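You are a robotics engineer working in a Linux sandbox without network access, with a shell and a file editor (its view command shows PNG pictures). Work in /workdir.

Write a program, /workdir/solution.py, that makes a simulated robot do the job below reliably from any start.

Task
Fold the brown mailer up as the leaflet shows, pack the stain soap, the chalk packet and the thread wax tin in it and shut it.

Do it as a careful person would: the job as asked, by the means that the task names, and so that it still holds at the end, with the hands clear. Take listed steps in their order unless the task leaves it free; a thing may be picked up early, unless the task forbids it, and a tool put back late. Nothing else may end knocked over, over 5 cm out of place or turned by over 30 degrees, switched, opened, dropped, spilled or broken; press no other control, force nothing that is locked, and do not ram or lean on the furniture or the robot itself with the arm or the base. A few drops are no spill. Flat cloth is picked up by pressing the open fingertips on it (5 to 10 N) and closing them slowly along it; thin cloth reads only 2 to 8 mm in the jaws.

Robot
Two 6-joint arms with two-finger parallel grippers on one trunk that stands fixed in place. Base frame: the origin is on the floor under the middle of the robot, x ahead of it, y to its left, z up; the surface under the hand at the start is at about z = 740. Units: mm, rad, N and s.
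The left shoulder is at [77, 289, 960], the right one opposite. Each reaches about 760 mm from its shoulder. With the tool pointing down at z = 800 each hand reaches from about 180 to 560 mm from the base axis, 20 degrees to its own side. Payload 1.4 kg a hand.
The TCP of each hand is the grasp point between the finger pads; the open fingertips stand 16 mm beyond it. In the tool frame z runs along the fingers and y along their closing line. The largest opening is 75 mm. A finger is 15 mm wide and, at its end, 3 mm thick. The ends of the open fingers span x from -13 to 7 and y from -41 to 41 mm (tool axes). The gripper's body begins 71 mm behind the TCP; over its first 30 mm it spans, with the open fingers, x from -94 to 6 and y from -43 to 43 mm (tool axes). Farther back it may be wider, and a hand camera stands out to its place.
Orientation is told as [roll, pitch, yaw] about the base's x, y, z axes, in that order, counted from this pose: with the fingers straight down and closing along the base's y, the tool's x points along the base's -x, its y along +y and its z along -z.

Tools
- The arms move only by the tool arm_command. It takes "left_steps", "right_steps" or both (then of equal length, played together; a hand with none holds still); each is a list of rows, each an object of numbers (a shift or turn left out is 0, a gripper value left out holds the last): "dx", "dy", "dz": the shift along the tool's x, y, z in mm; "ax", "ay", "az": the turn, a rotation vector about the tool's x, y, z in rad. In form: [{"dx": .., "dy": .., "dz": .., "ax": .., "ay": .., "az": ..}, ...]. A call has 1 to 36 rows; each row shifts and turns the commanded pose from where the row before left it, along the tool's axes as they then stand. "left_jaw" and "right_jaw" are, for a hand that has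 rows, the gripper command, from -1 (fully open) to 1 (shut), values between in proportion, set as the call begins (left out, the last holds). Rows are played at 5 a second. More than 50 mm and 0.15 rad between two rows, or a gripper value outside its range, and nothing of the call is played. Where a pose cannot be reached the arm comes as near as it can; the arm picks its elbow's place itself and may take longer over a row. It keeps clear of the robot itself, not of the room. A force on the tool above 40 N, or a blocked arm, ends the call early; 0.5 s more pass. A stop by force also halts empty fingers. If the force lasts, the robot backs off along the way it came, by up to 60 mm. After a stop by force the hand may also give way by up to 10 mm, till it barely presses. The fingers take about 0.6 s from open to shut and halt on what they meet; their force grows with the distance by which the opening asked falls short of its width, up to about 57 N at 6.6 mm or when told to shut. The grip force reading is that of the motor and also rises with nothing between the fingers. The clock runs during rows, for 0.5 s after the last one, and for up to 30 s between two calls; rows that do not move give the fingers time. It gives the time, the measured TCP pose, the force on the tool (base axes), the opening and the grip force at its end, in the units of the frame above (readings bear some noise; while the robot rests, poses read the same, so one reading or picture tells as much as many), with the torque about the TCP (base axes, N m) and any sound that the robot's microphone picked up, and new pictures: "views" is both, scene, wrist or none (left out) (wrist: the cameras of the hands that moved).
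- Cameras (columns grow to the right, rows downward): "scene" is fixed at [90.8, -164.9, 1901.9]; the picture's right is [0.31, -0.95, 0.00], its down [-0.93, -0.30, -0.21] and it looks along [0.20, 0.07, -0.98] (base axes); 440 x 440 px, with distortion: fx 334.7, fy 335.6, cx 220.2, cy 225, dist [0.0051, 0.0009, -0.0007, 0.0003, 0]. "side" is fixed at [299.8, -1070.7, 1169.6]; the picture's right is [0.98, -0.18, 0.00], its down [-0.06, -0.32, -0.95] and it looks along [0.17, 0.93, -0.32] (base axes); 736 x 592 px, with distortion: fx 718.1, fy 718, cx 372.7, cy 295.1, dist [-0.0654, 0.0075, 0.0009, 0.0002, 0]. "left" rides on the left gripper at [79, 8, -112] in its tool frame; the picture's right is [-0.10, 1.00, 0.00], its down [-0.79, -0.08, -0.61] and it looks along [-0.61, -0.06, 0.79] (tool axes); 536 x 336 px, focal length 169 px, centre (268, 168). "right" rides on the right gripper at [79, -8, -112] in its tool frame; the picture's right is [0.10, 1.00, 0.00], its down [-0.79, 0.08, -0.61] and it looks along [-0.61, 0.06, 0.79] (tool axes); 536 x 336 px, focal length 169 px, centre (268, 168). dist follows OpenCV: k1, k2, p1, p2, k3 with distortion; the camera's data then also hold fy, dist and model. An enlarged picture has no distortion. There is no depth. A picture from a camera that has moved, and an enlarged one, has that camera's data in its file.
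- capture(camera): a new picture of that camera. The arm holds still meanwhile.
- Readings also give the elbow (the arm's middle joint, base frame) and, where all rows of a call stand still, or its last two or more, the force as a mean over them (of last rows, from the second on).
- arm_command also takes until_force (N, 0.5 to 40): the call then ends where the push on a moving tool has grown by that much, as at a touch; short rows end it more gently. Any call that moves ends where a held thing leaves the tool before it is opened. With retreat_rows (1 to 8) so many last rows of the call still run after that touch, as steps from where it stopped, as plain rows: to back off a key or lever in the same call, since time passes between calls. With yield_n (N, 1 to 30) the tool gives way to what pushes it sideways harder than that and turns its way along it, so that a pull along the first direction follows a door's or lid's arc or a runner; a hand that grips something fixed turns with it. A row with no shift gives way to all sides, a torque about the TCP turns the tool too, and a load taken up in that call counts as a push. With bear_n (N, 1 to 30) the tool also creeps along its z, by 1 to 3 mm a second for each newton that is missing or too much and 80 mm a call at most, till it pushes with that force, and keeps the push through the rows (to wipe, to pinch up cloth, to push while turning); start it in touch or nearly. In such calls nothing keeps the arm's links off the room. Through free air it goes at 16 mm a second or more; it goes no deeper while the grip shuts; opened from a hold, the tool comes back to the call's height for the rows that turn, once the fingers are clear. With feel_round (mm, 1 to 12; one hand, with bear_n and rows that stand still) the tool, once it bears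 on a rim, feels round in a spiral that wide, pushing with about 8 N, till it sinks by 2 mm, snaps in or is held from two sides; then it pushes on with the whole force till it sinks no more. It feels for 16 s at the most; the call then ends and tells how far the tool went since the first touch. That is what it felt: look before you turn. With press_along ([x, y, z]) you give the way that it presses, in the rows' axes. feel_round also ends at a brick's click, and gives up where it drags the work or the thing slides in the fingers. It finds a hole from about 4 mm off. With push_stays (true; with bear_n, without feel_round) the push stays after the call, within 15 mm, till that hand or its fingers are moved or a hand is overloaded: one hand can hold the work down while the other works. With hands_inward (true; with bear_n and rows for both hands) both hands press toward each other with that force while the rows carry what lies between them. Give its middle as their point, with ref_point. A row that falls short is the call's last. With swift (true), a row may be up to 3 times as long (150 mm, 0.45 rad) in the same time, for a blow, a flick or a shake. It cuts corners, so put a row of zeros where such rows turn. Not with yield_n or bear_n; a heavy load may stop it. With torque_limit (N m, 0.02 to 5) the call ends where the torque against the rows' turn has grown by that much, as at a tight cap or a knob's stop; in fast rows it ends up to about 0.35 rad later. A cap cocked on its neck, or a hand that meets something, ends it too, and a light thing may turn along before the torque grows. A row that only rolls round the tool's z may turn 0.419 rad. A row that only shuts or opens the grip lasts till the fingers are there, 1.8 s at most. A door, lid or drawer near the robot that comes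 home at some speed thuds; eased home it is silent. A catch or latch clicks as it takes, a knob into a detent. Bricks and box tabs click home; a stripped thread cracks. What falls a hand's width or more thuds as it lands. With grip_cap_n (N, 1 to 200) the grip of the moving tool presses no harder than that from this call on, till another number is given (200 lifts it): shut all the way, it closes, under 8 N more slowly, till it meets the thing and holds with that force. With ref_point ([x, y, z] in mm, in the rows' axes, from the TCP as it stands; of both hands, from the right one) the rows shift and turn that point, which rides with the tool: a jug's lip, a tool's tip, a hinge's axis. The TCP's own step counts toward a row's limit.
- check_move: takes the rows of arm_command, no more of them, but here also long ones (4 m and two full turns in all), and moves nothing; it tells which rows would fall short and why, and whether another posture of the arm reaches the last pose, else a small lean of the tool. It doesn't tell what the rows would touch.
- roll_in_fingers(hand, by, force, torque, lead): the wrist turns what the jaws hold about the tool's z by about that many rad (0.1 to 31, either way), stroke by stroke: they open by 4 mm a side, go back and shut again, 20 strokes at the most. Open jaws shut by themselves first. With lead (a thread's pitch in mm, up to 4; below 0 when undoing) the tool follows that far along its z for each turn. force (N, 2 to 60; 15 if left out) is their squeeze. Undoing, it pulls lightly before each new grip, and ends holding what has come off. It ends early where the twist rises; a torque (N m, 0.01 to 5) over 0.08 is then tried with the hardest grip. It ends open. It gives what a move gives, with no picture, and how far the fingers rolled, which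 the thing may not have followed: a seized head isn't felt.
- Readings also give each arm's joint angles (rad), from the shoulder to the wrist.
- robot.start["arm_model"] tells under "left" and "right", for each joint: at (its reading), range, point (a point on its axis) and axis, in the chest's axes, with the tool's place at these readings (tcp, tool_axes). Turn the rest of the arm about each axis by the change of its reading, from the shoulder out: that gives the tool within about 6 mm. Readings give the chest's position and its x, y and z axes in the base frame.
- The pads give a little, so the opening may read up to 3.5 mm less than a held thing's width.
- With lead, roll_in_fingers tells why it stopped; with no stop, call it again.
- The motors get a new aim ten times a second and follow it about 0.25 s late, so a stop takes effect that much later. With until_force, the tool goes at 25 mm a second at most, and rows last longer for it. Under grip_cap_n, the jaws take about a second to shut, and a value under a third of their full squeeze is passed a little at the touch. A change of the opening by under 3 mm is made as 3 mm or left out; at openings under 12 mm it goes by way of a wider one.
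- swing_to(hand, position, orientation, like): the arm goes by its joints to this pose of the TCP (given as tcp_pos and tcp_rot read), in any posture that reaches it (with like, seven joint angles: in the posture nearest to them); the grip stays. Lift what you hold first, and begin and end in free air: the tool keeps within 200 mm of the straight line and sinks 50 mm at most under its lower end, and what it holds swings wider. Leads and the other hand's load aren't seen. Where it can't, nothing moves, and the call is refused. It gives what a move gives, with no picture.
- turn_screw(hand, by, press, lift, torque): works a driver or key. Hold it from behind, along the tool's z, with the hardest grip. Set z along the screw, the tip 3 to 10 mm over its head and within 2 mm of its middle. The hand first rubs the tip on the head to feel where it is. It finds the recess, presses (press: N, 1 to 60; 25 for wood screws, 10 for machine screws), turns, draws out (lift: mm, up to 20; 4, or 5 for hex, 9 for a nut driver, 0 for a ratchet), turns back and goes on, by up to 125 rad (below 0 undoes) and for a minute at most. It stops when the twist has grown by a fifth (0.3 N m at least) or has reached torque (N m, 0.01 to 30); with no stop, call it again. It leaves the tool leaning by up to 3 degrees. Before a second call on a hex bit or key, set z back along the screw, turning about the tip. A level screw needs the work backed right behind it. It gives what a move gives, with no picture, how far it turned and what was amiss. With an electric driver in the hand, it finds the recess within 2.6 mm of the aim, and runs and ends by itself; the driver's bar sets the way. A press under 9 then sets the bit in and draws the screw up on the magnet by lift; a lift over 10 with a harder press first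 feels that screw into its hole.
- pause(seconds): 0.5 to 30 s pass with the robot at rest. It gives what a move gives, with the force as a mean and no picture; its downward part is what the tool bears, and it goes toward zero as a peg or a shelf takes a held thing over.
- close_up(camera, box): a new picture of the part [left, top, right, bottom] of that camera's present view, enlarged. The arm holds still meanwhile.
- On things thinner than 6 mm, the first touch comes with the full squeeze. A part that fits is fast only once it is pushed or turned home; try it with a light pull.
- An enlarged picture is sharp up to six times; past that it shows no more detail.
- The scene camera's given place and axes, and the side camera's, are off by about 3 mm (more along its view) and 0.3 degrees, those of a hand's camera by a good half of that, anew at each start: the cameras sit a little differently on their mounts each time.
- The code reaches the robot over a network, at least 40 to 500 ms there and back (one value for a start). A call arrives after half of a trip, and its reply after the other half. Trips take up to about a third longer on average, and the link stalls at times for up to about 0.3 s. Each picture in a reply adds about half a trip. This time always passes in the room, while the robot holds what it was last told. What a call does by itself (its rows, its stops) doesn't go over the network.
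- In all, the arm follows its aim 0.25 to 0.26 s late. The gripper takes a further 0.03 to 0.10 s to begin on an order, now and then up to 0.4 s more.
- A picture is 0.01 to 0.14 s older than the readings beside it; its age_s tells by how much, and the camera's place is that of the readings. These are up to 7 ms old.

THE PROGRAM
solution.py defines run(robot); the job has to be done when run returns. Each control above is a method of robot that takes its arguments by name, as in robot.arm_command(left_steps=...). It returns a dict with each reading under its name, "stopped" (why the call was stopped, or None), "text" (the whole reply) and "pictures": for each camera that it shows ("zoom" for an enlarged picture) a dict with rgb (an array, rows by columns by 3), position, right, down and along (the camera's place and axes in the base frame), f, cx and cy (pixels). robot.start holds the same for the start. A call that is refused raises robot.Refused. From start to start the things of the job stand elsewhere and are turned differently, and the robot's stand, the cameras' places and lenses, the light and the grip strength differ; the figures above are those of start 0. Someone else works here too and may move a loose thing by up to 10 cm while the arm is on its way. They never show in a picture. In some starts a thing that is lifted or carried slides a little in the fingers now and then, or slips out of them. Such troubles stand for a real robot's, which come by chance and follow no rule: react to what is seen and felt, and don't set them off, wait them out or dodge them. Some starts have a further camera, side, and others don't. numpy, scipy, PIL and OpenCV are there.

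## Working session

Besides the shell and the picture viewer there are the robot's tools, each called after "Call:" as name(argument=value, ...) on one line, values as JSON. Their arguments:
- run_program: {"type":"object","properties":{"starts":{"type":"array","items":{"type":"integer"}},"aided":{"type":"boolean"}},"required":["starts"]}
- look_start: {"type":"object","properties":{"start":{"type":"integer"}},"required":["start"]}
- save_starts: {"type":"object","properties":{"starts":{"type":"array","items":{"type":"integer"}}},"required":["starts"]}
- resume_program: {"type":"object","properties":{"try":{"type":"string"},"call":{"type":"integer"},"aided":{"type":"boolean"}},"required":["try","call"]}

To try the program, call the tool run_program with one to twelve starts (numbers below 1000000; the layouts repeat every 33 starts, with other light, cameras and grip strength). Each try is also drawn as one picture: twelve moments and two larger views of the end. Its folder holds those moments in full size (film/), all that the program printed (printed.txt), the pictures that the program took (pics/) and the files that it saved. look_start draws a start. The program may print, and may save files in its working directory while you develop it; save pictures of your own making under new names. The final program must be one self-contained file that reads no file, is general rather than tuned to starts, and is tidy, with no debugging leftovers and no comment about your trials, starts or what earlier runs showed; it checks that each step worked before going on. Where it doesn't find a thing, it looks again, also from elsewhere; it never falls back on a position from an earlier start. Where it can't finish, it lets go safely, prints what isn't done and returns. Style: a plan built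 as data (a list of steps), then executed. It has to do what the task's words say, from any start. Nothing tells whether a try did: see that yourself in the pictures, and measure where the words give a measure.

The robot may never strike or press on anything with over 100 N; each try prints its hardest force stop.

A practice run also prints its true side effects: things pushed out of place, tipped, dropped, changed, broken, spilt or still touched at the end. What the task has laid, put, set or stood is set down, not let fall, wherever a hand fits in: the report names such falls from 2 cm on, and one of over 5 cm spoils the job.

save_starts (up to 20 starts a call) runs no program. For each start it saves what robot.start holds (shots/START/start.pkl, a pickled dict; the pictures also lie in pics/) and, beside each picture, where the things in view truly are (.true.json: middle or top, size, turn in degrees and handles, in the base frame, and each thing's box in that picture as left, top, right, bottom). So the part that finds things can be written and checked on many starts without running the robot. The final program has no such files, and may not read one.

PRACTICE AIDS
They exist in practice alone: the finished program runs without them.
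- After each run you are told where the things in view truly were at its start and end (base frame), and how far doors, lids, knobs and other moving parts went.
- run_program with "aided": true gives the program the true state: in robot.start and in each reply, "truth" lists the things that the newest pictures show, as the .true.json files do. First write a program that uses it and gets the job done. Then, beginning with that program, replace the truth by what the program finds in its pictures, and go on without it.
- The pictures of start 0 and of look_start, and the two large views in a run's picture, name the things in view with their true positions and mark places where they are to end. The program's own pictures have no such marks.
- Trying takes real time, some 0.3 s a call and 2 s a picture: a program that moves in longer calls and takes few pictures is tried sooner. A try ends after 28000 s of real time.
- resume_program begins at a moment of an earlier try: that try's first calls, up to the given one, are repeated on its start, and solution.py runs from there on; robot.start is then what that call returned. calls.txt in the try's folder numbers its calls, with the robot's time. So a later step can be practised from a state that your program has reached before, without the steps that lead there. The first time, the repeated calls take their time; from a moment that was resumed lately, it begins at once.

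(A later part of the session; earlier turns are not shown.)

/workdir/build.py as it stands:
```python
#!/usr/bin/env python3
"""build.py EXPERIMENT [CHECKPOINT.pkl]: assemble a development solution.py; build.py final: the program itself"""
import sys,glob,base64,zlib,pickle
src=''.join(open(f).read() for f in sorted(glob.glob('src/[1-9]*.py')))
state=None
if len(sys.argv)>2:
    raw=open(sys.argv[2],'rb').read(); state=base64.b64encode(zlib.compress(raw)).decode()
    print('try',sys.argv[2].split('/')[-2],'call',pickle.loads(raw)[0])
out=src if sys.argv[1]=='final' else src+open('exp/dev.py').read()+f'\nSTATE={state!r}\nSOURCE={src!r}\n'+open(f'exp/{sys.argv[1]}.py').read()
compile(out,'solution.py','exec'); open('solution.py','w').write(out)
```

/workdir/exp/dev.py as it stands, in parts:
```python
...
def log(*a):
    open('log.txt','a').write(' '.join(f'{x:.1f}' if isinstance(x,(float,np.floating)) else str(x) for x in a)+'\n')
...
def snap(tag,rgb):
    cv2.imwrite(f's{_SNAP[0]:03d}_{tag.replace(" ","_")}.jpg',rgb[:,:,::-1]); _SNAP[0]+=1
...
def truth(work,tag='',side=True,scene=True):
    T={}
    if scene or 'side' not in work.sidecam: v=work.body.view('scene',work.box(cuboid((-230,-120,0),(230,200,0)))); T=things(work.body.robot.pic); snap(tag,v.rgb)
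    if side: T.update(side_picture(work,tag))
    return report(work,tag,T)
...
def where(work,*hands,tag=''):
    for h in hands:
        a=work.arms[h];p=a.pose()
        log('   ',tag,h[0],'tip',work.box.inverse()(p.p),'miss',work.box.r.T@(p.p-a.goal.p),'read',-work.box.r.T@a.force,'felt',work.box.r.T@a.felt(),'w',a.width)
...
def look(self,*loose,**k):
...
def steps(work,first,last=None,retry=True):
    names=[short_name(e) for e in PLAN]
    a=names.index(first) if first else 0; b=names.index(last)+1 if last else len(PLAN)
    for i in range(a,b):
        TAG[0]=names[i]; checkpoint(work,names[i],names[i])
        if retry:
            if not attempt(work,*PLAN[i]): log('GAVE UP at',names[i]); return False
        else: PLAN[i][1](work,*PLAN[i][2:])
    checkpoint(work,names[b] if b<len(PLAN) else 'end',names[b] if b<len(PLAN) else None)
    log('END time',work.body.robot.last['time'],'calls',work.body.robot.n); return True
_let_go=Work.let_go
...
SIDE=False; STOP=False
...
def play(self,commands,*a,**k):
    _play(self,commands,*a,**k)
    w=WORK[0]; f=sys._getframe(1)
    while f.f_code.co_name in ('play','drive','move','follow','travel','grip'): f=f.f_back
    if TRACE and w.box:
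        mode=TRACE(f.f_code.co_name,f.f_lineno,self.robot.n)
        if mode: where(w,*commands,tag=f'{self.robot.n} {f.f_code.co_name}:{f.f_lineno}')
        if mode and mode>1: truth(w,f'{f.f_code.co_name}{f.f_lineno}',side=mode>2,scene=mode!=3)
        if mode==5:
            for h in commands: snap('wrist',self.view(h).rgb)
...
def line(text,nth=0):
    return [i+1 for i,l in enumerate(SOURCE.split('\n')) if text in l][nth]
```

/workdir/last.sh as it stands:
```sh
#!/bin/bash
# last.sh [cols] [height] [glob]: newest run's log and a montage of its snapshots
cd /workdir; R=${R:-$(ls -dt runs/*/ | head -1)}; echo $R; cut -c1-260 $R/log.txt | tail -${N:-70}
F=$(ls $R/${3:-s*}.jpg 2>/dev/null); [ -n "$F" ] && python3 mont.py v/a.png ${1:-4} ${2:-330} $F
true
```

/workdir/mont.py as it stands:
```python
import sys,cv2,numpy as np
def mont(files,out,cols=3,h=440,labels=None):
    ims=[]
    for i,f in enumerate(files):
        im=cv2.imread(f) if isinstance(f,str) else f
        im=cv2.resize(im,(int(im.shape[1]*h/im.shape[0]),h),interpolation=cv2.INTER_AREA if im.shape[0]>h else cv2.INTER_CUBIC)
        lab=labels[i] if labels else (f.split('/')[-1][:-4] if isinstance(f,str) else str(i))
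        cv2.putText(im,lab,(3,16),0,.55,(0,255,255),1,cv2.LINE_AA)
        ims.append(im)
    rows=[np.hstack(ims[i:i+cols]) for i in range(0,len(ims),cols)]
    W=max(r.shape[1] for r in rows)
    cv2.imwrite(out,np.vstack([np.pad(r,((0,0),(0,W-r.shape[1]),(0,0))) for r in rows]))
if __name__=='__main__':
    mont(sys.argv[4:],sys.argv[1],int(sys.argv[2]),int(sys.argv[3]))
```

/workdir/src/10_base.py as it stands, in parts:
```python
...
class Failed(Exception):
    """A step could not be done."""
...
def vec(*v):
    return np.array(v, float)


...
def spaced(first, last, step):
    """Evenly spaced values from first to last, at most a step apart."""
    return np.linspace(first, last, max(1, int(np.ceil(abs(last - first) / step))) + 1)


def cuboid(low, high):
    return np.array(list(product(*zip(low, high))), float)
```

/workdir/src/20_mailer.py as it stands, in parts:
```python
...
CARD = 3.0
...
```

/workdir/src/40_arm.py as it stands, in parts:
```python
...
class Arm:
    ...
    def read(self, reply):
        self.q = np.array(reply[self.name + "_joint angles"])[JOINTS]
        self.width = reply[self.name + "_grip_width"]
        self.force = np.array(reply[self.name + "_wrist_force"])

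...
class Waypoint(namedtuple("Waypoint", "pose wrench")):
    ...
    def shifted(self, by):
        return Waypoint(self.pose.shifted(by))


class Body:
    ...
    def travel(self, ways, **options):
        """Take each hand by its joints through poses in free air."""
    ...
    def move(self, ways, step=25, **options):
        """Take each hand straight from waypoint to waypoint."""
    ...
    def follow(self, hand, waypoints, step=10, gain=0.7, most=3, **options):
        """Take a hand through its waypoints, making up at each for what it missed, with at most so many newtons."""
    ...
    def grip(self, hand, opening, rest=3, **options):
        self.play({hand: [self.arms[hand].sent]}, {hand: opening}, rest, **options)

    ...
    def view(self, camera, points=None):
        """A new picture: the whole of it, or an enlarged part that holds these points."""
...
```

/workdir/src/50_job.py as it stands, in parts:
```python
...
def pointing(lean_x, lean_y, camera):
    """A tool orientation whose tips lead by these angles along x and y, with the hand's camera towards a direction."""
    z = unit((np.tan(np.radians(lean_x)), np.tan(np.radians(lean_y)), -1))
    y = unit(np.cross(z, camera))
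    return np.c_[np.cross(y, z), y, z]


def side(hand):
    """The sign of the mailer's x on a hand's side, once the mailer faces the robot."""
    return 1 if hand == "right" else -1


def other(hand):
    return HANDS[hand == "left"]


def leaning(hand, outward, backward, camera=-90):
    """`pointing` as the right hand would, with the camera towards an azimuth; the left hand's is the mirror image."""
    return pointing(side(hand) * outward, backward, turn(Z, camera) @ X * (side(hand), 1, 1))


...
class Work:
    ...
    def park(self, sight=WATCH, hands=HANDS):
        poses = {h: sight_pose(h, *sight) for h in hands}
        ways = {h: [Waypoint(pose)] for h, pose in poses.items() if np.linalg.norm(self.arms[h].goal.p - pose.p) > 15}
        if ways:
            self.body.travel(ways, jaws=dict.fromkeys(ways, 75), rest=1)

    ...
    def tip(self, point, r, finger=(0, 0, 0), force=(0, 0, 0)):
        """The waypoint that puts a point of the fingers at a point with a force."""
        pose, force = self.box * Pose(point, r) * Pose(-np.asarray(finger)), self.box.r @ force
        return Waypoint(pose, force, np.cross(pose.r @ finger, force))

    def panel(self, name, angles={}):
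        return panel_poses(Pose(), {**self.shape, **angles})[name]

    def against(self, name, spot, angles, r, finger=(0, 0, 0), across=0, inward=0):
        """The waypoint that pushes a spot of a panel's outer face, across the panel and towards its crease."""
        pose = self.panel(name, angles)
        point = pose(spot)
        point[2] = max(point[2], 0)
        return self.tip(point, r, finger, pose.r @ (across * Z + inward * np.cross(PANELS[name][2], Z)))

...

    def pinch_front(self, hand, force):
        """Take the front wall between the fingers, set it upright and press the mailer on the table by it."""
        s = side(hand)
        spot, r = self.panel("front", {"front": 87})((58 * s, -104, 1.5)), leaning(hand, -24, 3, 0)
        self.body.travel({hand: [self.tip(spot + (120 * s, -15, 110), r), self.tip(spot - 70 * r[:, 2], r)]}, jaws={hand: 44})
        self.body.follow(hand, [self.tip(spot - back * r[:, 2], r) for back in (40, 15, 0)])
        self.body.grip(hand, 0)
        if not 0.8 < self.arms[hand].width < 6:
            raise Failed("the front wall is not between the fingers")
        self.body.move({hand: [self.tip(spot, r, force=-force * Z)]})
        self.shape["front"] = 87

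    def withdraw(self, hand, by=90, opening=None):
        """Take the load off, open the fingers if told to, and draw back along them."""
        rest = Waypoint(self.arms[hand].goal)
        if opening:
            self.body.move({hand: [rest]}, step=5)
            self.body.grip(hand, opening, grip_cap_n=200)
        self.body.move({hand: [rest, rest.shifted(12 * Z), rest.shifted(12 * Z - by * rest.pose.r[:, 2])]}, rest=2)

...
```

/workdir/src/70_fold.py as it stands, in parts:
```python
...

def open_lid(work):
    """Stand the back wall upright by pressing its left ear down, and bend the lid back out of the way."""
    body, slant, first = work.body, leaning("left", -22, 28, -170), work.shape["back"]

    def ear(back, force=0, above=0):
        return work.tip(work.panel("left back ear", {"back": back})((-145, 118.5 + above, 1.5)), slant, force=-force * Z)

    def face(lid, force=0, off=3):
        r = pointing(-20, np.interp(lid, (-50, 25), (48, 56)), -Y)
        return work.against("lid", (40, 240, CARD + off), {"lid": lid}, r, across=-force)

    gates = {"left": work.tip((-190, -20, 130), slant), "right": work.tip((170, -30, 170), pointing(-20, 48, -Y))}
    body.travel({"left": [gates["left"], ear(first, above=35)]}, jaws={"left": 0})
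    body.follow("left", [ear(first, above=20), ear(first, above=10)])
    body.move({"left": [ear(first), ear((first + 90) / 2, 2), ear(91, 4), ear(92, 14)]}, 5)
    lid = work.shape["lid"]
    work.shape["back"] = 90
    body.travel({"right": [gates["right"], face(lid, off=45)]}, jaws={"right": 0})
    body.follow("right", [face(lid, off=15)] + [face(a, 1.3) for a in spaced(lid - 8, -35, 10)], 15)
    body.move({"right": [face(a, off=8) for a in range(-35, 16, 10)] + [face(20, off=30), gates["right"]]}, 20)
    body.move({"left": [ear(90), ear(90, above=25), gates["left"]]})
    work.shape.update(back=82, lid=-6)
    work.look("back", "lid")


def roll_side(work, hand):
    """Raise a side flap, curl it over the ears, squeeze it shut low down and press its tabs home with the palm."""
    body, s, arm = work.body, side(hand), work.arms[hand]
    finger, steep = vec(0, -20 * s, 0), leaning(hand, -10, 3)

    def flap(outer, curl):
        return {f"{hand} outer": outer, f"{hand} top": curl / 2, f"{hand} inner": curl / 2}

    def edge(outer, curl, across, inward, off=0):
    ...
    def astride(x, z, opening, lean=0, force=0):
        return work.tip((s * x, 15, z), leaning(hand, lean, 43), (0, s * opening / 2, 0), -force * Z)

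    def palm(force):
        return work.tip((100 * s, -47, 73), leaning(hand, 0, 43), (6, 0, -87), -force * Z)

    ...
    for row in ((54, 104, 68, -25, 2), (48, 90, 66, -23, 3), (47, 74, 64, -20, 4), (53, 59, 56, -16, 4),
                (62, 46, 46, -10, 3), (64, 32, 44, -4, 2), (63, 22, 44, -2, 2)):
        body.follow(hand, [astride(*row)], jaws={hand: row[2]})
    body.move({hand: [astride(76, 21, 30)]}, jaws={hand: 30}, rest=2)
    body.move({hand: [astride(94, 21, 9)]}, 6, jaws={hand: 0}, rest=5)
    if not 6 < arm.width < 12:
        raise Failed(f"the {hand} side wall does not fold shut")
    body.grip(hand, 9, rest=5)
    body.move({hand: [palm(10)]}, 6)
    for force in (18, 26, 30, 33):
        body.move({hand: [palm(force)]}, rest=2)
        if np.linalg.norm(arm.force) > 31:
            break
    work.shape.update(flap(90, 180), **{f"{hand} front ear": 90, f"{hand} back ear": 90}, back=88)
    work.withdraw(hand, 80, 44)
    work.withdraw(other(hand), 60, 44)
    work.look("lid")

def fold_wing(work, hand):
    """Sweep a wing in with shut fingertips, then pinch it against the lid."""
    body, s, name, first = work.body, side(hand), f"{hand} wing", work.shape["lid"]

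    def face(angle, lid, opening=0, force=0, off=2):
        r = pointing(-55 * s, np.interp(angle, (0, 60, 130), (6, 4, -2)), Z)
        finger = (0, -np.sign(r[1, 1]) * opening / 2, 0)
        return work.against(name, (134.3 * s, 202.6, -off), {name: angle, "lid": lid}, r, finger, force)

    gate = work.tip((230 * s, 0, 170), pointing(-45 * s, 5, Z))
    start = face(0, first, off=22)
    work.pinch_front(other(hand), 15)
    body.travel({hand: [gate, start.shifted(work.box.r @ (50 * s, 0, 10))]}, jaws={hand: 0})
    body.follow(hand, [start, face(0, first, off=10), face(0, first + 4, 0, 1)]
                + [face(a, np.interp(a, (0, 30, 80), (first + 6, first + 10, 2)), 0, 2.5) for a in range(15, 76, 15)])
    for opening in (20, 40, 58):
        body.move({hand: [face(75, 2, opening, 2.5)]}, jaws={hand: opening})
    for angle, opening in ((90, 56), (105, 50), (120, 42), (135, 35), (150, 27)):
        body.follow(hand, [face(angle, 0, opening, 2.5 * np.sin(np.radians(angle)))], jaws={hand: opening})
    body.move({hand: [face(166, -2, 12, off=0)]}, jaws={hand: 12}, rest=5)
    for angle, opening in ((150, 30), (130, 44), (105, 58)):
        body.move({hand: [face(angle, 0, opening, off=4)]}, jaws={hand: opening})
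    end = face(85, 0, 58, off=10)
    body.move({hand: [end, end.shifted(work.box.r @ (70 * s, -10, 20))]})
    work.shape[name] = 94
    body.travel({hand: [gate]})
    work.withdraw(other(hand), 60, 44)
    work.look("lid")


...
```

View /workdir/v/b.png

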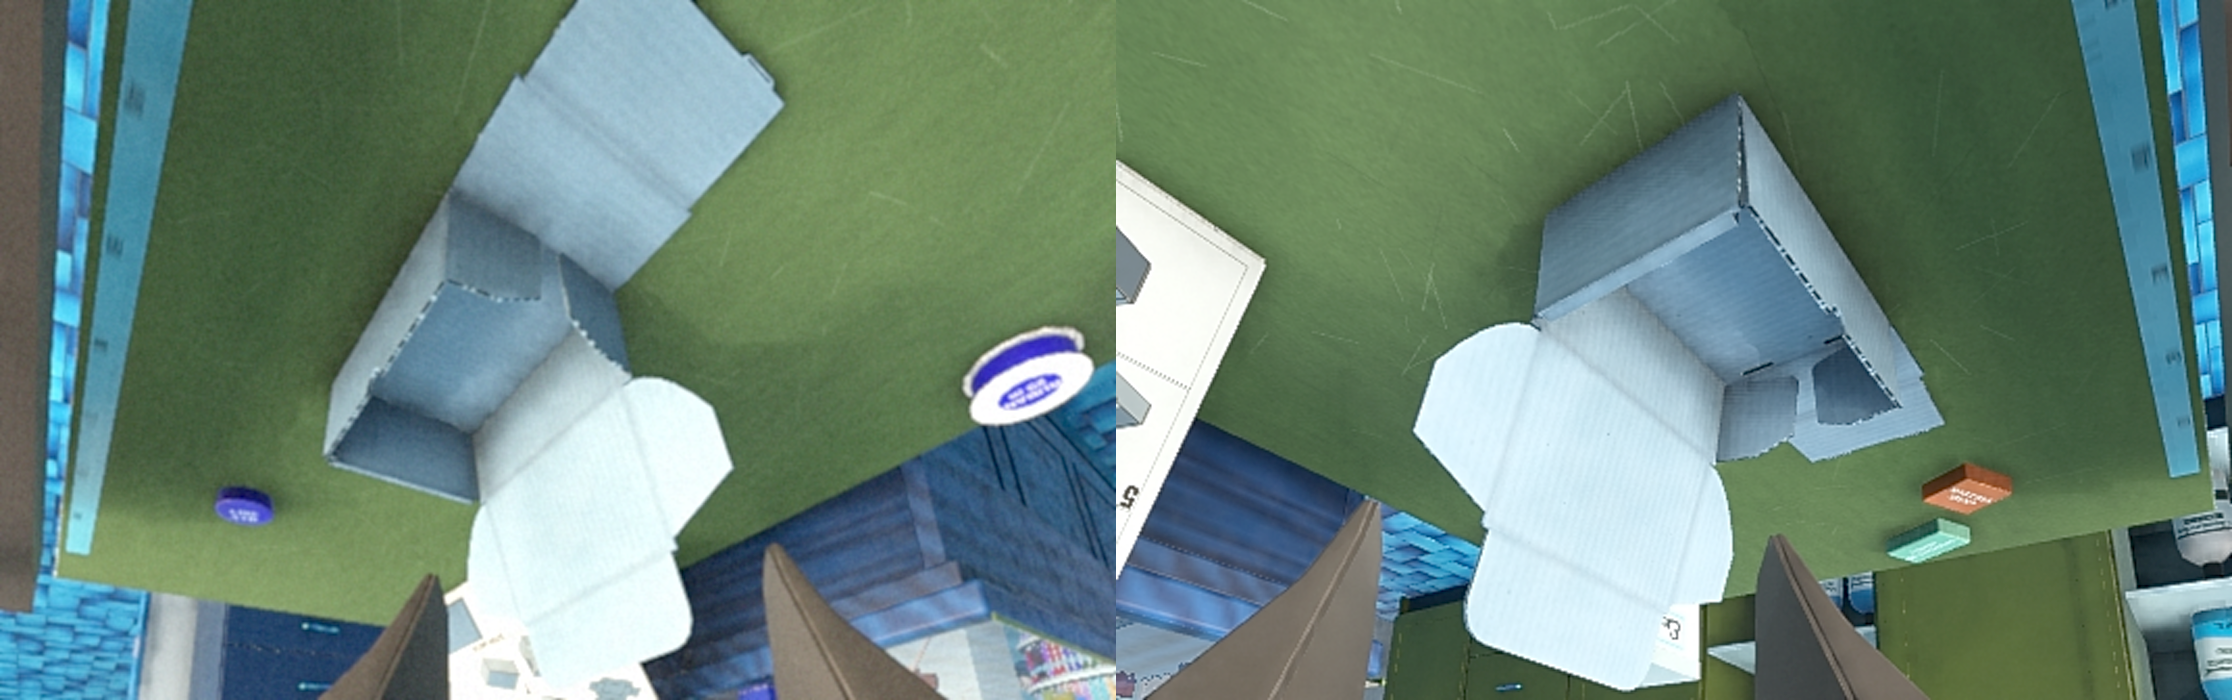

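```bash
cd /workdir; python3 - <<'E'
import re
p='src/70_fold.py'; s=open(p).read()
a=s.index('def open_lid'); b=s.index('def roll_side')
s=s[:a]+'''def stand_back_wall(work, hand):
    """Stand the back wall upright by pressing one of its ears down. Returns the way out again."""
    s, slant, first = side(hand), leaning(hand, -22, 28, -170), work.shape["back"]

    def ear(back, force=0, above=0):
        return work.tip(work.panel(f"{hand} back ear", {"back": back})((145 * s, 118.5 + above, 1.5)), slant, force=-force * Z)

    gate = work.tip((190 * s, -20, 130), slant)
    work.body.travel({hand: [gate, ear(first, above=35)]}, jaws={hand: 0})
    work.body.follow(hand, [ear(first, above=20), ear(first, above=10)])
    work.body.move({hand: [ear(first), ear((first + 90) / 2, 2), ear(91, 4), ear(92, 14)]}, 5)
    work.shape["back"] = 90
    return {hand: [ear(90), ear(90, above=25), gate]}


def open_lid(work):
    """Bend the lid back out of the way."""
    body, first = work.body, work.shape["lid"]

    def face(lid, force=0, off=3):
        r = pointing(-20, np.interp(lid, (-50, 25), (48, 56)), -Y)
        return work.against("lid", (40, 240, CARD + off), {"lid": lid}, r, across=-force)

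    gate, way_out = work.tip((170, -30, 170), pointing(-20, 48, -Y)), stand_back_wall(work, "left")
    body.travel({"right": [gate, face(first, off=45)]}, jaws={"right": 0})
    body.follow("right", [face(first, off=15)] + [face(a, 1.3) for a in spaced(first - 8, -35, 10)], 15)
    body.move({"right": [face(a, off=8) for a in range(-35, 16, 10)] + [face(20, off=30), gate]}, 20)
    body.move(way_out)
    work.shape.update(back=82, lid=-6)
    work.look("back", "lid")


'''+s[b:]
old=s[s.index("    body.move({hand: [palm(10)]}, 6)"):s.index("def fold_wing")]
new='''    body.move({hand: [palm(6)]}, 6)
    if work.shape["back"] < 87:
        body.move({other(hand): [work.on_front(other(hand), 91, 10)]})
        work.withdraw(other(hand), 60, 44)
        stand_back_wall(work, other(hand))
    for force in (14, 22, 26):
        body.move({hand: [palm(force)]}, rest=2)
        if np.linalg.norm(arm.force) > 28:
            break
    work.shape.update(flap(90, 180), **{f"{hand} front ear": 90, f"{hand} back ear": 90}, front=89, back=89)
    work.withdraw(hand, 80, 44)
    work.withdraw(other(hand), 60, 44)
    work.look("lid")


'''
s=s.replace(old,new); open(p,'w').write(s)
p='src/50_job.py'; s=open(p).read()
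a=s.index('    def pinch_front'); b=s.index('    def withdraw')
s=s[:a]+'''    def on_front(self, hand, angle, force=0, back=0):
        """The waypoint at which the fingers stand astride the front wall and press it on the table."""
        r = leaning(hand, -24, 90 - angle, 0)
        return self.tip(self.panel("front", {"front": angle})((58 * side(hand), -104, 1.5)) - back * r[:, 2], r, force=-force * Z)

    def pinch_front(self, hand, force):
        """Take the front wall between the fingers, set it upright and press the mailer on the table by it."""
        gate = self.on_front(hand, 87).shifted(self.box.r @ (120 * side(hand), -15, 110))
        self.body.travel({hand: [gate, self.on_front(hand, 87, back=70)]}, jaws={hand: 44})
        self.body.follow(hand, [self.on_front(hand, 87, back=back) for back in (40, 15, 0)])
        self.body.grip(hand, 0)
        if not 0.8 < self.arms[hand].width < 6:
            raise Failed("the front wall is not between the fingers")
        self.body.move({hand: [self.on_front(hand, 87, force)]})
        self.shape["front"] = 87

'''+s[b:]
open(p,'w').write(s)
s=open('exp/dev.py').read()
s=s.replace("log('END time',work.body.robot.last['time'],'calls',work.body.robot.n)","log('END calls',work.body.robot.n)")
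s=s.replace("""    if TRACE and w.box:
        mode""","""    if TRACE and w.box and sys._getframe(1).f_code.co_name!='play':
        mode""")
open('exp/dev.py','w').write(s)
E
cat > exp/t1.py <<'E'
FEED=True; STOP=True; SIDE=True
L=line('astride(94, 21, 9)'); E_=line('ear((first + 90) / 2')
TRACE=lambda f,l,n: 2 if (f=='roll_side' and l>=L) or (f=='stand_back_wall' and l==E_) else 0
def experiment(work,nxt):
    steps(work,nxt)
E
python3 build.py t1 runs/059_start14/ck_roll_side_r.pkl
```

```text
try 059_start14 call 281
```

Call:
resume_program(try="059_start14", call=281, aided=true)

```text
start 14: the program ran to its end; ended at 970 s after 187 calls; force stops 0; side effects: none; picture: runs/064_start14/film.png
truly, at the start (base frame, mm): brown mailer middle [464.0, -52.0, 741.0], turned 4.0 degrees; stain soap middle [251.0, 278.0, 749.0], turned -108.0 degrees; brown mailer inside top [464.0, -48.0, 743.0], turned 4.0 degrees; chalk packet middle [346.0, 364.0, 748.0], turned -63.0 degrees; thread wax tin middle [315.0, -324.0, 748.0], turned 17.0 degrees; brown mailer left lid wing middle [334.0, 131.0, 741.0], turned to 0.0 degrees (shut 90.0, open 0.0); brown mailer left front ear middle [343.0, -154.0, 741.0], turned to -0.0 degrees (shut 90.0, open 0.0); brown mailer left back ear middle [331.0, 35.0, 741.0], turned to 0.0 degrees (shut 90.0, open 0.0); brown mailer left wall top middle [288.0, -63.0, 741.0], turned to 0.0 degrees (shut 90.0, open 0.0); brown mailer left outer wall middle [326.0, -60.0, 741.0], turned to 0.0 degrees (shut 90.0, open 0.0); brown mailer left inner wall middle [251.0, -65.0, 741.0], turned to 0.0 degrees (shut 90.0, open 0.0); brown mailer lid middle [452.0, 138.0, 741.0], turned to -0.0 degrees (shut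 90.0, open 0.0); brown mailer tuck flap middle [446.0, 229.0, 741.0], turned to -0.0 degrees (shut 90.0, open 0.0); brown mailer back wall middle [458.0, 44.0, 741.0], turned to -0.0 degrees (shut 90.0, open 0.0); brown mailer front wall middle [470.0, -147.0, 741.0], turned to 0.0 degrees (shut 90.0, open 0.0); brown mailer right lid wing middle [570.0, 146.0, 741.0], turned to 0.0 degrees (shut 90.0, open 0.0)
truly, at the end (base frame, mm): brown mailer middle [393.0, 1.0, 741.0], turned -90.0 degrees; stain soap middle [399.0, 60.0, 752.0], turned 177.0 degrees; brown mailer inside top [397.0, 1.0, 743.0], turned -90.0 degrees; chalk packet middle [374.0, -1.0, 751.0], turned -89.0 degrees; thread wax tin middle [288.0, -373.0, 748.0], turned 24.0 degrees; brown mailer right front ear middle [357.0, -99.0, 776.0], turned to 89.6 degrees (shut 90.0, open 0.0); brown mailer right outer wall middle [393.0, -103.0, 776.0], turned to 89.8 degrees (shut 90.0, open 0.0); brown mailer right inner wall middle [393.0, -96.0, 779.0], turned to 106.5 degrees (shut 90.0, open 0.0); brown mailer right wall top middle [393.0, -99.0, 812.0], turned to 72.6 degrees (shut 90.0, open 0.0); brown mailer right back ear middle [428.0, -99.0, 776.0], turned to 89.6 degrees (shut 90.0, open 0.0); brown mailer right lid wing middle [469.0, -117.0, 870.0], turned to 0.0 degrees (shut 90.0, open 0.0); brown mailer left lid wing middle [470.0, 118.0, 870.0], turned to 0.0 degrees (shut 90.0, open 0.0); brown mailer front wall middle [330.0, 1.0, 776.0], turned to 87.0 degrees (shut 90.0, open 0.0); brown mailer left wall top middle [393.0, 101.0, 810.0], turned to 90.4 degrees (shut 90.0, open 0.0); brown mailer left front ear middle [358.0, 101.0, 776.0], turned to 89.5 degrees (shut 90.0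, open 0.0); brown mailer left outer wall middle [394.0, 104.0, 776.0], turned to 89.6 degrees (shut 90.0, open 0.0)
truly, parts that move: brown mailer left lid wing turns from 90 (shut) to 0 (open) degrees: 0 at the start, 0 to 0.1 on the way, 0 at the end; brown mailer left front ear turns from 90 (shut) to 0 (open) degrees: -0 at the start, -0 to 90 on the way, 89.5 at the end; brown mailer left back ear turns from 90 (shut) to 0 (open) degrees: 0 at the start, 0 to 90 on the way, 89.5 at the end; brown mailer left wall top turns from 90 (shut) to 0 (open) degrees: 0 at the start, 0 to 99.3 on the way, 90.4 at the end; brown mailer left outer wall turns from 90 (shut) to 0 (open) degrees: 0 at the start, 0 to 90.3 on the way, 89.6 at the end; brown mailer left inner wall turns from 90 (shut) to 0 (open) degrees: 0 at the start, -0.2 to 112.5 on the way, 89 at the end; brown mailer lid turns from 90 (shut) to 0 (open) degrees: -0 at the start, -9.9 to -0 on the way, -8.3 at the end; brown mailer tuck flap turns from 90 (shut) to 0 (open) degrees: -0 at the start, -0.9 to -0 on the way, -0.8 at the end
Trouble at 'pack the thread wax tin': the thread wax tin is not between the fingers.
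```

```bash
cd /workdir; N=90 ./last.sh 5 250
```

```text
runs/064_start14/
    316 roll_side:1444 r tip [98.7 19.8 26.3] miss [0.2 4.8 5.3] read [ 1.2 -1.4 -1. ] felt [-1.   3.3 -7.4] w 8.3
[317] roll_side1444: front=86 back=79 Lfe=81 Rfe=90(82) Lbe=79 Rbe=90(82) Router=90(0) Rtop=55(0) Rinner=124(0) | box 390 2 -90 tilt 0 err -5.4 -1.5 -0.2
    318 roll_side:1447 r tip [97.2 20.5 26.6] miss [-1.3  5.5  5.6] read [-0.2 -0.7 -1.2] felt [-0.6  2.2 -5.8] w 11.0
[319] roll_side1447: front=86 back=81 Lfe=81 Rfe=90(82) Lbe=79 Rbe=90(82) Router=90(0) Rtop=53(0) Rinner=123(0) | box 390 2 -90 tilt 0 err -5.4 -1.5 -0.2
    320 roll_side:1448 r tip [96.6 22.4 24.5] miss [-3.4  5.7 11. ] read [ -2.9   5.1 -20.1] felt [ -1.    5.7 -13.8] w 10.3
[321] roll_side1448: front=86 back=82 Lfe=81 Rfe=90(82) Lbe=79 Rbe=90(82) Router=90(0) Rtop=56(0) Rinner=122(0) | box 390 2 -90 tilt 0 err -5.4 -1.5 -0.2
    322 roll_side:1450 l tip [-56.7 -61.7  43.3] miss [ 1.3 -0.9 -0.7] read [  4.3   6.3 -10.8] felt [-0.3 -0.1 -7.3] w 2.7
[323] roll_side1450: front=88 back=82 Lfe=81 Rfe=90(82) Lbe=79 Rbe=90(82) Router=90(0) Rtop=60(0) Rinner=119(0) | box 390 2 -90 tilt 0 err -5.4 -1.5 -0.2
   note 324 ['stopped in row 1 (right hand): the held thing left the tool; the commanded pose is now the measured one']
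    331 stand_back_wall:1384 l tip [-104.7   21.3   63. ] miss [1.6 6.3 6.1] read [  1.2   0.3 -16.5] felt [  2.9   1.7 -18.5] w 0.0
[332] stand_back_wall1384: front=90 back=91(80) Lfe=81 Rfe=90(82) Lbe=82 Rbe=90(82) Router=90(0) Rtop=70(0) Rinner=110(0) | box 390 2 -89 tilt 0 err -5.4 -1.5 -1.2
    333 roll_side:1454 r tip [96.3 24.8 23.6] miss [-3.7  8.1 10.1] read [  0.2   4.  -25.4] felt [ -0.4   3.9 -16.3] w 9.4
[334] roll_side1454: front=90 back=91 Lfe=81 Rfe=90(82) Lbe=82 Rbe=90(82) Router=90(0) Rtop=73(0) Rinner=107(0) | box 390 2 -89 tilt 0 err -5.4 -1.5 -1.2
    335 roll_side:1454 r tip [99.  21.5 18.9] miss [-1.   4.8  5.4] read [  0.7   3.2 -30.8] felt [ -0.    4.1 -20.6] w 9.4
[336] roll_side1454: front=90 back=91 Lfe=81 Rfe=90(82) Lbe=82 Rbe=90(82) Router=90(0) Rtop=77(0) Rinner=103(0) | box 390 2 -89 tilt 0 err -5.4 -1.5 -1.2
[347] roll_side_r: front=88 back=92 Lfe=81 Rfe=90 Lbe=80 Router=90 Rtop=75(90) Rinner=104(90) tuck=-1 | box 391 2 -89 tilt 0 err -4.2 -0.3 -0.2
    382 roll_side:1444 l tip [-98.8  21.4  23.7] miss [-0.3  6.4  2.7] read [-1.4 -4.2  2.4] felt [ 0.2 -1.4  0.5] w 8.5
[383] roll_side1444: front=86 back=86 Lfe=90(82) Rfe=90 Lbe=90(82) Rbe=90 Louter=90(0) Ltop=68(0) Linner=112(0) Router=90 Rtop=73(90) Rinner=106(90) | box 393 1 -90 tilt 0 err -6.2 0.7 0.8
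    384 roll_side:1447 l tip [-98.9  20.5  23.3] miss [-0.4  5.5  2.3] read [-2.5 -3.7  0.8] felt [-0.3 -2.6  2.3] w 9.5
[385] roll_side1447: front=86 back=86 Lfe=90(82) Rfe=90 Lbe=90(82) Rbe=90 Louter=90(0) Ltop=72(0) Linner=108(0) Router=90 Rtop=73(90) Rinner=106(90) | box 393 1 -90 tilt 0 err -6.2 0.7 0.8
   note 386 ['heard: click, click']
    386 roll_side:1448 l tip [-97.9  21.2  21.2] miss [2.1 4.5 7.7] read [ -1.1   2.2 -13.5] felt [ 0.3  0.7 -5.1] w 9.5
[387] roll_side1448: front=86 back=88 Lfe=90(82) Rfe=90 Lbe=90(82) Rbe=90 Louter=90(0) Ltop=81(0) Linner=99(0) Router=90 Rtop=73(90) Rinner=106(90) | box 393 1 -90 tilt 0 err -6.2 0.7 0.8
    388 roll_side:1454 l tip [-98.2  22.2  21.2] miss [1.8 5.5 7.8] read [  1.    2.7 -19.7] felt [-0.   0.6 -9.6] w 9.5
[389] roll_side1454: front=86 back=88 Lfe=90(82) Rfe=90 Lbe=90(82) Rbe=90 Louter=90(0) Ltop=85(0) Linner=96(0) Router=90 Rtop=73(90) Rinner=106(90) | box 393 1 -90 tilt 0 err -6.2 0.7 0.8
    390 roll_side:1454 l tip [-100.9   20.1   17.4] miss [-0.9  3.3  4. ] read [  0.4   2.6 -25.3] felt [ -0.3   0.5 -13.4] w 9.5
[391] roll_side1454: front=86 back=88 Lfe=90(82) Rfe=90 Lbe=90(82) Rbe=90 Louter=90(0) Ltop=91(0) Linner=90(0) Router=90 Rtop=73(90) Rinner=106(90) | box 393 1 -90 tilt 0 err -6.2 0.7 0.8
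    392 roll_side:1454 l tip [-101.8   19.3   15.6] miss [-1.8  2.6  2.2] read [ -1.6   0.7 -27.1] felt [ -0.6   0.2 -15.1] w 9.5
[393] roll_side1454: front=86 back=88 Lfe=90(82) Rfe=90 Lbe=90(82) Rbe=90 Louter=90(0) Ltop=91(0) Linner=90(0) Router=90 Rtop=73(90) Rinner=106(90) | box 393 1 -90 tilt 0 err -6.2 0.7 0.8
[404] roll_side_l: front=88 Lfe=90 Rfe=90 Louter=90 Ltop=90 Linner=89 Router=90 Rtop=73(90) Rinner=106(90) tuck=-1 | box 393 1 -90 tilt 0 err -3.0 -0.2 -0.1
    [406] left stain soap: 405 464 25 true 410 466 749 y-154 t0
[431] pack_soap: front=88 Lfe=90 Rfe=90 Louter=90 Ltop=90 Linner=89 Router=90 Rtop=73(90) Rinner=106(90) tuck=-1 | box 393 1 -90 tilt 0 err -2.9 -0.4 -0.1 soap(-55 4 12 y-89 t0)
    [433] left chalk packet: 342 363 117 true 346 364 748 y-63 t0
[458] pack_packet: front=88 Lfe=90 Rfe=90 Louter=90 Ltop=90 Linner=89 Router=90 Rtop=73(90) Rinner=106(90) tuck=-1 | box 393 1 -90 tilt 0 err -2.8 -0.4 -0.1 soap(-59 6 12 y-93 t0) packet(2 -19 11 y1 t0)
    [460] right thread wax tin: 311 -319 45 true 315 -324 748 y17 t0
[466] TROUBLE in pack_tin : <run_path>.Failed: the thread wax tin is not between the fingers @ ['pack:1207', 'pick:1117', 'check_held:1124']
     l tip [-247.8 -109.4  305.4] miss [1.5 1.1 5.4] read [-2.5  0.5  2.2] felt [ 0.7  1.  -3.6] w 75.1
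     r tip [320.7 -78.1   6.9] miss [ 0.5  0.6 -0.1] read [ 1.   0.6 -1.4] felt [-0.3 -0.2  0.9] w 0.0
[468] trouble: front=87 back=88 Lfe=90 Rfe=90 Rbe=90 Louter=90 Ltop=90 Router=90 Rtop=73(90) Rinner=106(90) | box 393 1 -90 tilt 0 err -2.8 -0.4 -0.1 soap(-59 6 12 y-93 t0) packet(2 -19 11 y1 t0)
```

```bash
cd /workdir; cat > exp/t2.py <<'E'
FEED=True; STOP=True; SIDE=False
def experiment(work,nxt):
    hand='right'; s=1; b=work.body
    # close look at the inner wall's foot with the left camera
    def peek(tag):
        b.travel({'left':[work.tip((-60,-60,190),leaning('left',-50,20,-90))]},jaws={'left':75},rest=2)
        v=b.view('left',work.box(cuboid((90,-60,0),(100,60,25)))); snap(tag,v.rgb)
    r=pointing(50,10,Z)
    b.travel({'left':[work.tip((-10,-5,110),r)]},jaws={'left':75},rest=2)
    snap('all',b.view('left').rgb)
    snap('foot',b.view('left',work.box(cuboid((90,-55,0),(100,55,15)))).rgb)
    work.park(hands=['left'])
    r=leaning(hand,-10,20); top=vec(98.5,0,74)
    b.travel({hand:[work.tip((220,-30,170),r),work.tip(top+(10,-10,45),r)]},jaws={hand:0})
    b.follow(hand,[work.tip(top+h*Z,r) for h in (25,14,6)])
    for F in (5,10,15,20,25,30):
        b.move({hand:[work.tip(top,r,force=-F*Z)]},5,rest=1); where(work,hand,tag=F); truth(work,f'F{F}',side=False)
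    work.withdraw(hand); work.look('lid')
    b.travel({'left':[work.tip((-10,-5,110),pointing(50,10,Z))]},jaws={'left':75},rest=2)
    snap('foot',b.view('left',work.box(cuboid((90,-55,0),(100,55,15)))).rgb)
E
python3 build.py t2 runs/064_start14/ck_pack_soap.pkl
```

```text
try 064_start14 call 404
```

Call:
resume_program(try="064_start14", call=404, aided=true)

```text
start 14: the program ran to its end; ended at 860 s after 2 calls; force stops 0; side effects: none; picture: runs/065_start14/film.png
truly, at the start (base frame, mm): brown mailer middle [464.0, -52.0, 741.0], turned 4.0 degrees; stain soap middle [251.0, 278.0, 749.0], turned -108.0 degrees; brown mailer inside top [464.0, -48.0, 743.0], turned 4.0 degrees; chalk packet middle [346.0, 364.0, 748.0], turned -63.0 degrees; thread wax tin middle [315.0, -324.0, 748.0], turned 17.0 degrees; brown mailer left lid wing middle [334.0, 131.0, 741.0], turned to 0.0 degrees (shut 90.0, open 0.0); brown mailer left front ear middle [343.0, -154.0, 741.0], turned to -0.0 degrees (shut 90.0, open 0.0); brown mailer left back ear middle [331.0, 35.0, 741.0], turned to 0.0 degrees (shut 90.0, open 0.0); brown mailer left wall top middle [288.0, -63.0, 741.0], turned to 0.0 degrees (shut 90.0, open 0.0); brown mailer left outer wall middle [326.0, -60.0, 741.0], turned to 0.0 degrees (shut 90.0, open 0.0); brown mailer left inner wall middle [251.0, -65.0, 741.0], turned to 0.0 degrees (shut 90.0, open 0.0); brown mailer lid middle [452.0, 138.0, 741.0], turned to -0.0 degrees (shut 90.0, open 0.0); brown mailer tuck flap middle [446.0, 229.0, 741.0], turned to -0.0 degrees (shut 90.0, open 0.0); brown mailer back wall middle [458.0, 44.0, 741.0], turned to -0.0 degrees (shut 90.0, open 0.0); brown mailer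 front wall middle [470.0, -147.0, 741.0], turned to 0.0 degrees (shut 90.0, open 0.0); brown mailer right lid wing middle [570.0, 146.0, 741.0], turned to 0.0 degrees (shut 90.0, open 0.0)
truly, at the end (base frame, mm): brown mailer middle [393.0, 1.0, 741.0], turned -90.0 degrees; stain soap middle [410.0, 466.0, 749.0], turned -154.0 degrees; brown mailer inside top [397.0, 1.0, 743.0], turned -90.0 degrees; chalk packet middle [346.0, 364.0, 748.0], turned -63.0 degrees; thread wax tin middle [315.0, -324.0, 748.0], turned 17.0 degrees; brown mailer right lid wing middle [469.0, -117.0, 870.0], turned to 0.0 degrees (shut 90.0, open 0.0); brown mailer left lid wing middle [470.0, 119.0, 870.0], turned to 0.0 degrees (shut 90.0, open 0.0); brown mailer right wall top middle [393.0, -99.0, 812.0], turned to 72.6 degrees (shut 90.0, open 0.0); brown mailer left wall top middle [393.0, 101.0, 810.0], turned to 90.4 degrees (shut 90.0, open 0.0); brown mailer left front ear middle [358.0, 101.0, 776.0], turned to 89.5 degrees (shut 90.0, open 0.0); brown mailer right front ear middle [357.0, -99.0, 776.0], turned to 89.6 degrees (shut 90.0, open 0.0); brown mailer right outer wall middle [393.0, -102.0, 776.0], turned to 89.8 degrees (shut 90.0, open 0.0); brown mailer left outer wall middle [393.0, 105.0, 776.0], turned to 89.6 degrees (shut 90.0, open 0.0); brown mailer right inner wall middle [393.0, -95.0, 779.0], turned to 106.5 degrees (shut 90.0, open 0.0); brown mailer left inner wall middle [393.0, 97.0, 776.0], turned to 89.0 degrees (shut 90.0, open 0.0); brown mailer tuck flap middle [487.0, 1.0, 958.0], turned to -0.8 degrees (shut 90.0, open 0.0)
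truly, parts that move: brown mailer left lid wing turns from 90 (shut) to 0 (open) degrees: 0 at the start, 0 to 0.1 on the way, 0 at the end; brown mailer left front ear turns from 90 (shut) to 0 (open) degrees: -0 at the start, -0 to 90 on the way, 89.5 at the end; brown mailer left back ear turns from 90 (shut) to 0 (open) degrees: 0 at the start, 0 to 90 on the way, 89.5 at the end; brown mailer left wall top turns from 90 (shut) to 0 (open) degrees: 0 at the start, 0 to 99.3 on the way, 90.4 at the end; brown mailer left outer wall turns from 90 (shut) to 0 (open) degrees: 0 at the start, 0 to 90.3 on the way, 89.6 at the end; brown mailer left inner wall turns from 90 (shut) to 0 (open) degrees: 0 at the start, -0.2 to 112.5 on the way, 89 at the end; brown mailer lid turns from 90 (shut) to 0 (open) degrees: -0 at the start, -9.9 to -0 on the way, -8.8 at the end; brown mailer tuck flap turns from 90 (shut) to 0 (open) degrees: -0 at the start, -0.9 to -0 on the way, -0.8 at the end
```

```bash
cd /workdir; N=90 ./last.sh 4 336
```

```text
runs/065_start14/
Traceback (most recent call last):
  File "solution.py", line 1744, in run
    try: experiment(work,nxt)
         ~~~~~~~~~~^^^^^^^^^^
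  File "solution.py", line 1775, in experiment
    b.travel({'left':[work.tip((-10,-5,110),r)]},jaws={'left':75},rest=2)
    ~~~~~~~~^^^^^^^^^^^^^^^^^^^^^^^^^^^^^^^^^^^^^^^^^^^^^^^^^^^^^^^^^^^^^
  File "solution.py", line 694, in travel
    raise Failed(f"the {h} hand cannot reach {goal.p.round()}")
<run_path>.Failed: the left hand cannot reach [385.  11. 850.]

     l tip [-247.6 -109.   301.7] miss [1.3 1.6 1.7] read [-2.1  0.8  2.9] felt [-0.3 -0.1 -0.8] w 74.5
     r tip [ 250.  -105.8  301.9] miss [-1.   3.7  1.9] read [ 0.2 -0.2  2. ] felt [-0.2 -0.  -1. ] w 75.1
[406] crash: front=88 Lfe=90 Rfe=90 Louter=90 Ltop=90 Linner=89 Router=90 Rtop=73(90) Rinner=106(90) tuck=-1 | box 393 1 -90 tilt 0 err -3.0 -0.2 -0.1
```

View /workdir/v/a.png

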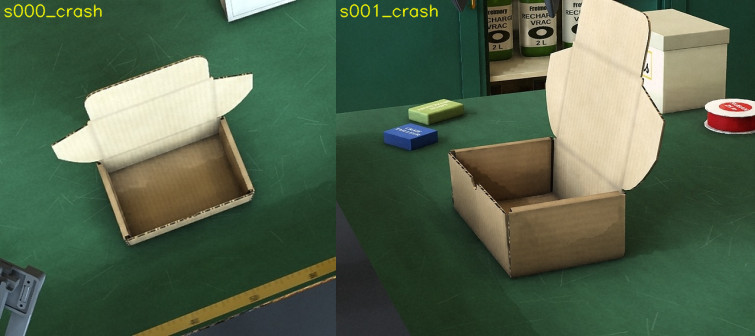

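```bash
cd /workdir; cat > exp/t2.py <<'E'
FEED=True; STOP=True; SIDE=False
def experiment(work,nxt):
    hand='right'; s=1; b=work.body
    def foot(): snap('foot',b.view('left',work.box(cuboid((90,-55,0),(100,55,15)))).rgb)
    b.travel({'left':[work.tip((-50,-15,110),pointing(30,10,-X))]},jaws={'left':75},rest=2)
    snap('all',b.view('left').rgb); foot()
    r=leaning(hand,-10,20); top=vec(98.5,0,74)
    b.travel({hand:[work.tip((220,-30,170),r),work.tip(top+(10,-10,45),r)]},jaws={hand:0})
    b.follow(hand,[work.tip(top+h*Z,r) for h in (25,14,6)])
    for F in (5,10,15,20,25,30):
        b.move({hand:[work.tip(top,r,force=-F*Z)]},5,rest=1); where(work,hand,tag=F); truth(work,f'F{F}',side=False)
    work.withdraw(hand); foot(); work.look('lid')
E
python3 build.py t2 runs/064_start14/ck_pack_soap.pkl
```

```text
try 064_start14 call 404
```

Call:
resume_program(try="064_start14", call=404, aided=true)

```text
start 14: the program ran to its end; ended at 894 s after 25 calls; force stops 0; side effects: none; picture: runs/066_start14/film.png
truly, at the start (base frame, mm): brown mailer middle [464.0, -52.0, 741.0], turned 4.0 degrees; stain soap middle [251.0, 278.0, 749.0], turned -108.0 degrees; brown mailer inside top [464.0, -48.0, 743.0], turned 4.0 degrees; chalk packet middle [346.0, 364.0, 748.0], turned -63.0 degrees; thread wax tin middle [315.0, -324.0, 748.0], turned 17.0 degrees; brown mailer left lid wing middle [334.0, 131.0, 741.0], turned to 0.0 degrees (shut 90.0, open 0.0); brown mailer left front ear middle [343.0, -154.0, 741.0], turned to -0.0 degrees (shut 90.0, open 0.0); brown mailer left back ear middle [331.0, 35.0, 741.0], turned to 0.0 degrees (shut 90.0, open 0.0); brown mailer left wall top middle [288.0, -63.0, 741.0], turned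 to 0.0 degrees (shut 90.0, open 0.0); brown mailer left outer wall middle [326.0, -60.0, 741.0], turned to 0.0 degrees (shut 90.0, open 0.0); brown mailer left inner wall middle [251.0, -65.0, 741.0], turned to 0.0 degrees (shut 90.0, open 0.0); brown mailer lid middle [452.0, 138.0, 741.0], turned to -0.0 degrees (shut 90.0, open 0.0); brown mailer tuck flap middle [446.0, 229.0, 741.0], turned to -0.0 degrees (shut 90.0, open 0.0); brown mailer back wall middle [458.0, 44.0, 741.0], turned to -0.0 degrees (shut 90.0, open 0.0); brown mailer front wall middle [470.0, -147.0, 741.0], turned to 0.0 degrees (shut 90.0, open 0.0); brown mailer right lid wing middle [570.0, 146.0, 741.0], turned to 0.0 degrees (shut 90.0, open 0.0)
truly, at the end (base frame, mm): brown mailer middle [393.0, 2.0, 741.0], turned -90.0 degrees; stain soap middle [410.0, 466.0, 749.0], turned -154.0 degrees; brown mailer inside top [397.0, 2.0, 743.0], turned -90.0 degrees; chalk packet middle [346.0, 364.0, 748.0], turned -63.0 degrees; thread wax tin middle [315.0, -324.0, 748.0], turned 17.0 degrees; brown mailer right lid wing middle [465.0, -116.0, 870.0], turned to 0.0 degrees (shut 90.0, open 0.0); brown mailer left lid wing middle [466.0, 119.0, 870.0], turned to 0.0 degrees (shut 90.0, open 0.0); brown mailer right wall top middle [393.0, -98.0, 811.0], turned to 84.0 degrees (shut 90.0, open 0.0); brown mailer left wall top middle [394.0, 102.0, 811.0], turned to 90.2 degrees (shut 90.0, open 0.0); brown mailer right front ear middle [359.0, -98.0, 775.0], turned to 89.5 degrees (shut 90.0, open 0.0); brown mailer right outer wall middle [393.0, -102.0, 776.0], turned to 89.6 degrees (shut 90.0, open 0.0); brown mailer left outer wall middle [394.0, 105.0, 776.0], turned to 89.6 degrees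 (shut 90.0, open 0.0); brown mailer right inner wall middle [393.0, -95.0, 777.0], turned to 95.4 degrees (shut 90.0, open 0.0); brown mailer tuck flap middle [480.0, 1.0, 959.0], turned to -0.8 degrees (shut 90.0, open 0.0); brown mailer left inner wall middle [394.0, 98.0, 777.0], turned to 89.2 degrees (shut 90.0, open 0.0); brown mailer right back ear middle [427.0, -98.0, 775.0], turned to 89.5 degrees (shut 90.0, open 0.0)
truly, parts that move: brown mailer left lid wing turns from 90 (shut) to 0 (open) degrees: 0 at the start, 0 to 0 on the way, 0 at the end; brown mailer left front ear turns from 90 (shut) to 0 (open) degrees: -0 at the start, -0 to 89.5 on the way, 89.5 at the end; brown mailer left back ear turns from 90 (shut) to 0 (open) degrees: 0 at the start, 0 to 89.5 on the way, 89.5 at the end; brown mailer left wall top turns from 90 (shut) to 0 (open) degrees: 0 at the start, 0 to 90.4 on the way, 90.2 at the end; brown mailer left outer wall turns from 90 (shut) to 0 (open) degrees: 0 at the start, 0 to 89.6 on the way, 89.6 at the end; brown mailer left inner wall turns from 90 (shut) to 0 (open) degrees: 0 at the start, 0 to 89.2 on the way, 89.2 at the end; brown mailer lid turns from 90 (shut) to 0 (open) degrees: -0 at the start, -8.3 to -0 on the way, -8.3 at the end; brown mailer tuck flap turns from 90 (shut) to 0 (open) degrees: -0 at the start, -0.8 to -0 on the way, -0.8 at the end
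```

```bash
cd /workdir; N=90 ./last.sh 4 336
```

```text
runs/066_start14/
    5 r tip [99.  -0.2 75.4] miss [ 0.5 -0.2  1.4] read [-0.8  0.2 -9. ] felt [-1.   0.4 -7.1] w 0.0
[413] F5: front=88 back=88 Rfe=90 Lbe=90 Rbe=90 Louter=90 Ltop=90 Linner=89 Router=90 Rtop=76(90) Rinner=103(90) | box 393 1 -90 tilt 0 err -3.0 -0.2 -0.1
   note 414 ['heard: click, click']
    10 r tip [97.8  0.2 75.2] miss [-0.7  0.2  1.2] read [  0.1   0.3 -14.1] felt [ -0.7   0.3 -11.4] w 0.0
[415] F10: front=90 back=90 Rfe=90 Lbe=90 Rbe=90 Louter=90 Ltop=90 Linner=89 Router=90 Rtop=80(90) Rinner=99(90) | box 393 1 -90 tilt 0 err -3.0 -0.2 -0.1
    15 r tip [96.8  1.2 75.7] miss [-1.7  1.2  1.7] read [ -0.8   0.4 -21. ] felt [ -0.5   0.2 -16.2] w 0.0
[417] F15: front=90 back=90 Rfe=90 Lbe=90 Rbe=90 Louter=90 Ltop=90 Linner=89 Router=90 Rtop=80(90) Rinner=99(90) | box 393 1 -90 tilt 0 err -3.0 -0.2 -0.1
    20 r tip [97.7 -0.9 73. ] miss [-0.8 -0.9 -1. ] read [ -1.7   1.5 -22.4] felt [ -0.4   0.  -20.4] w 0.0
[419] F20: front=90 back=90 Rfe=90 Lbe=90 Rbe=90 Louter=90 Ltop=90 Linner=89 Router=90 Rtop=81(90) Rinner=99(90) | box 393 1 -90 tilt 0 err -3.0 -0.2 -0.1
    25 r tip [98.3 -1.8 70.8] miss [-0.2 -1.8 -3.2] read [ -0.6  -0.  -25.7] felt [ -0.1  -0.3 -24.4] w 0.0
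[421] F25: front=90 back=90 Rfe=90 Lbe=90 Rbe=90 Louter=90 Ltop=90 Linner=89 Router=90 Rtop=83(90) Rinner=97(90) | box 393 1 -90 tilt 0 err -3.0 -0.2 -0.1
    30 r tip [97.8 -1.5 70.8] miss [-0.7 -1.5 -3.2] read [ -0.2  -0.5 -32.5] felt [ -0.1  -0.3 -29.3] w 0.0
[423] F30: front=90 back=90 Rfe=90 Lbe=90 Rbe=90 Louter=90 Ltop=90 Linner=89 Router=90 Rtop=85(90) Rinner=96(90) | box 393 1 -90 tilt 0 err -3.0 -0.2 -0.1
[429] : front=90 back=90 Rfe=90 Rbe=90 Louter=90 Ltop=90 Linner=89 Router=90 Rtop=84(90) Rinner=95(90) tuck=-1 | box 393 2 -90 tilt 0 err -2.6 -0.7 -0.1
```

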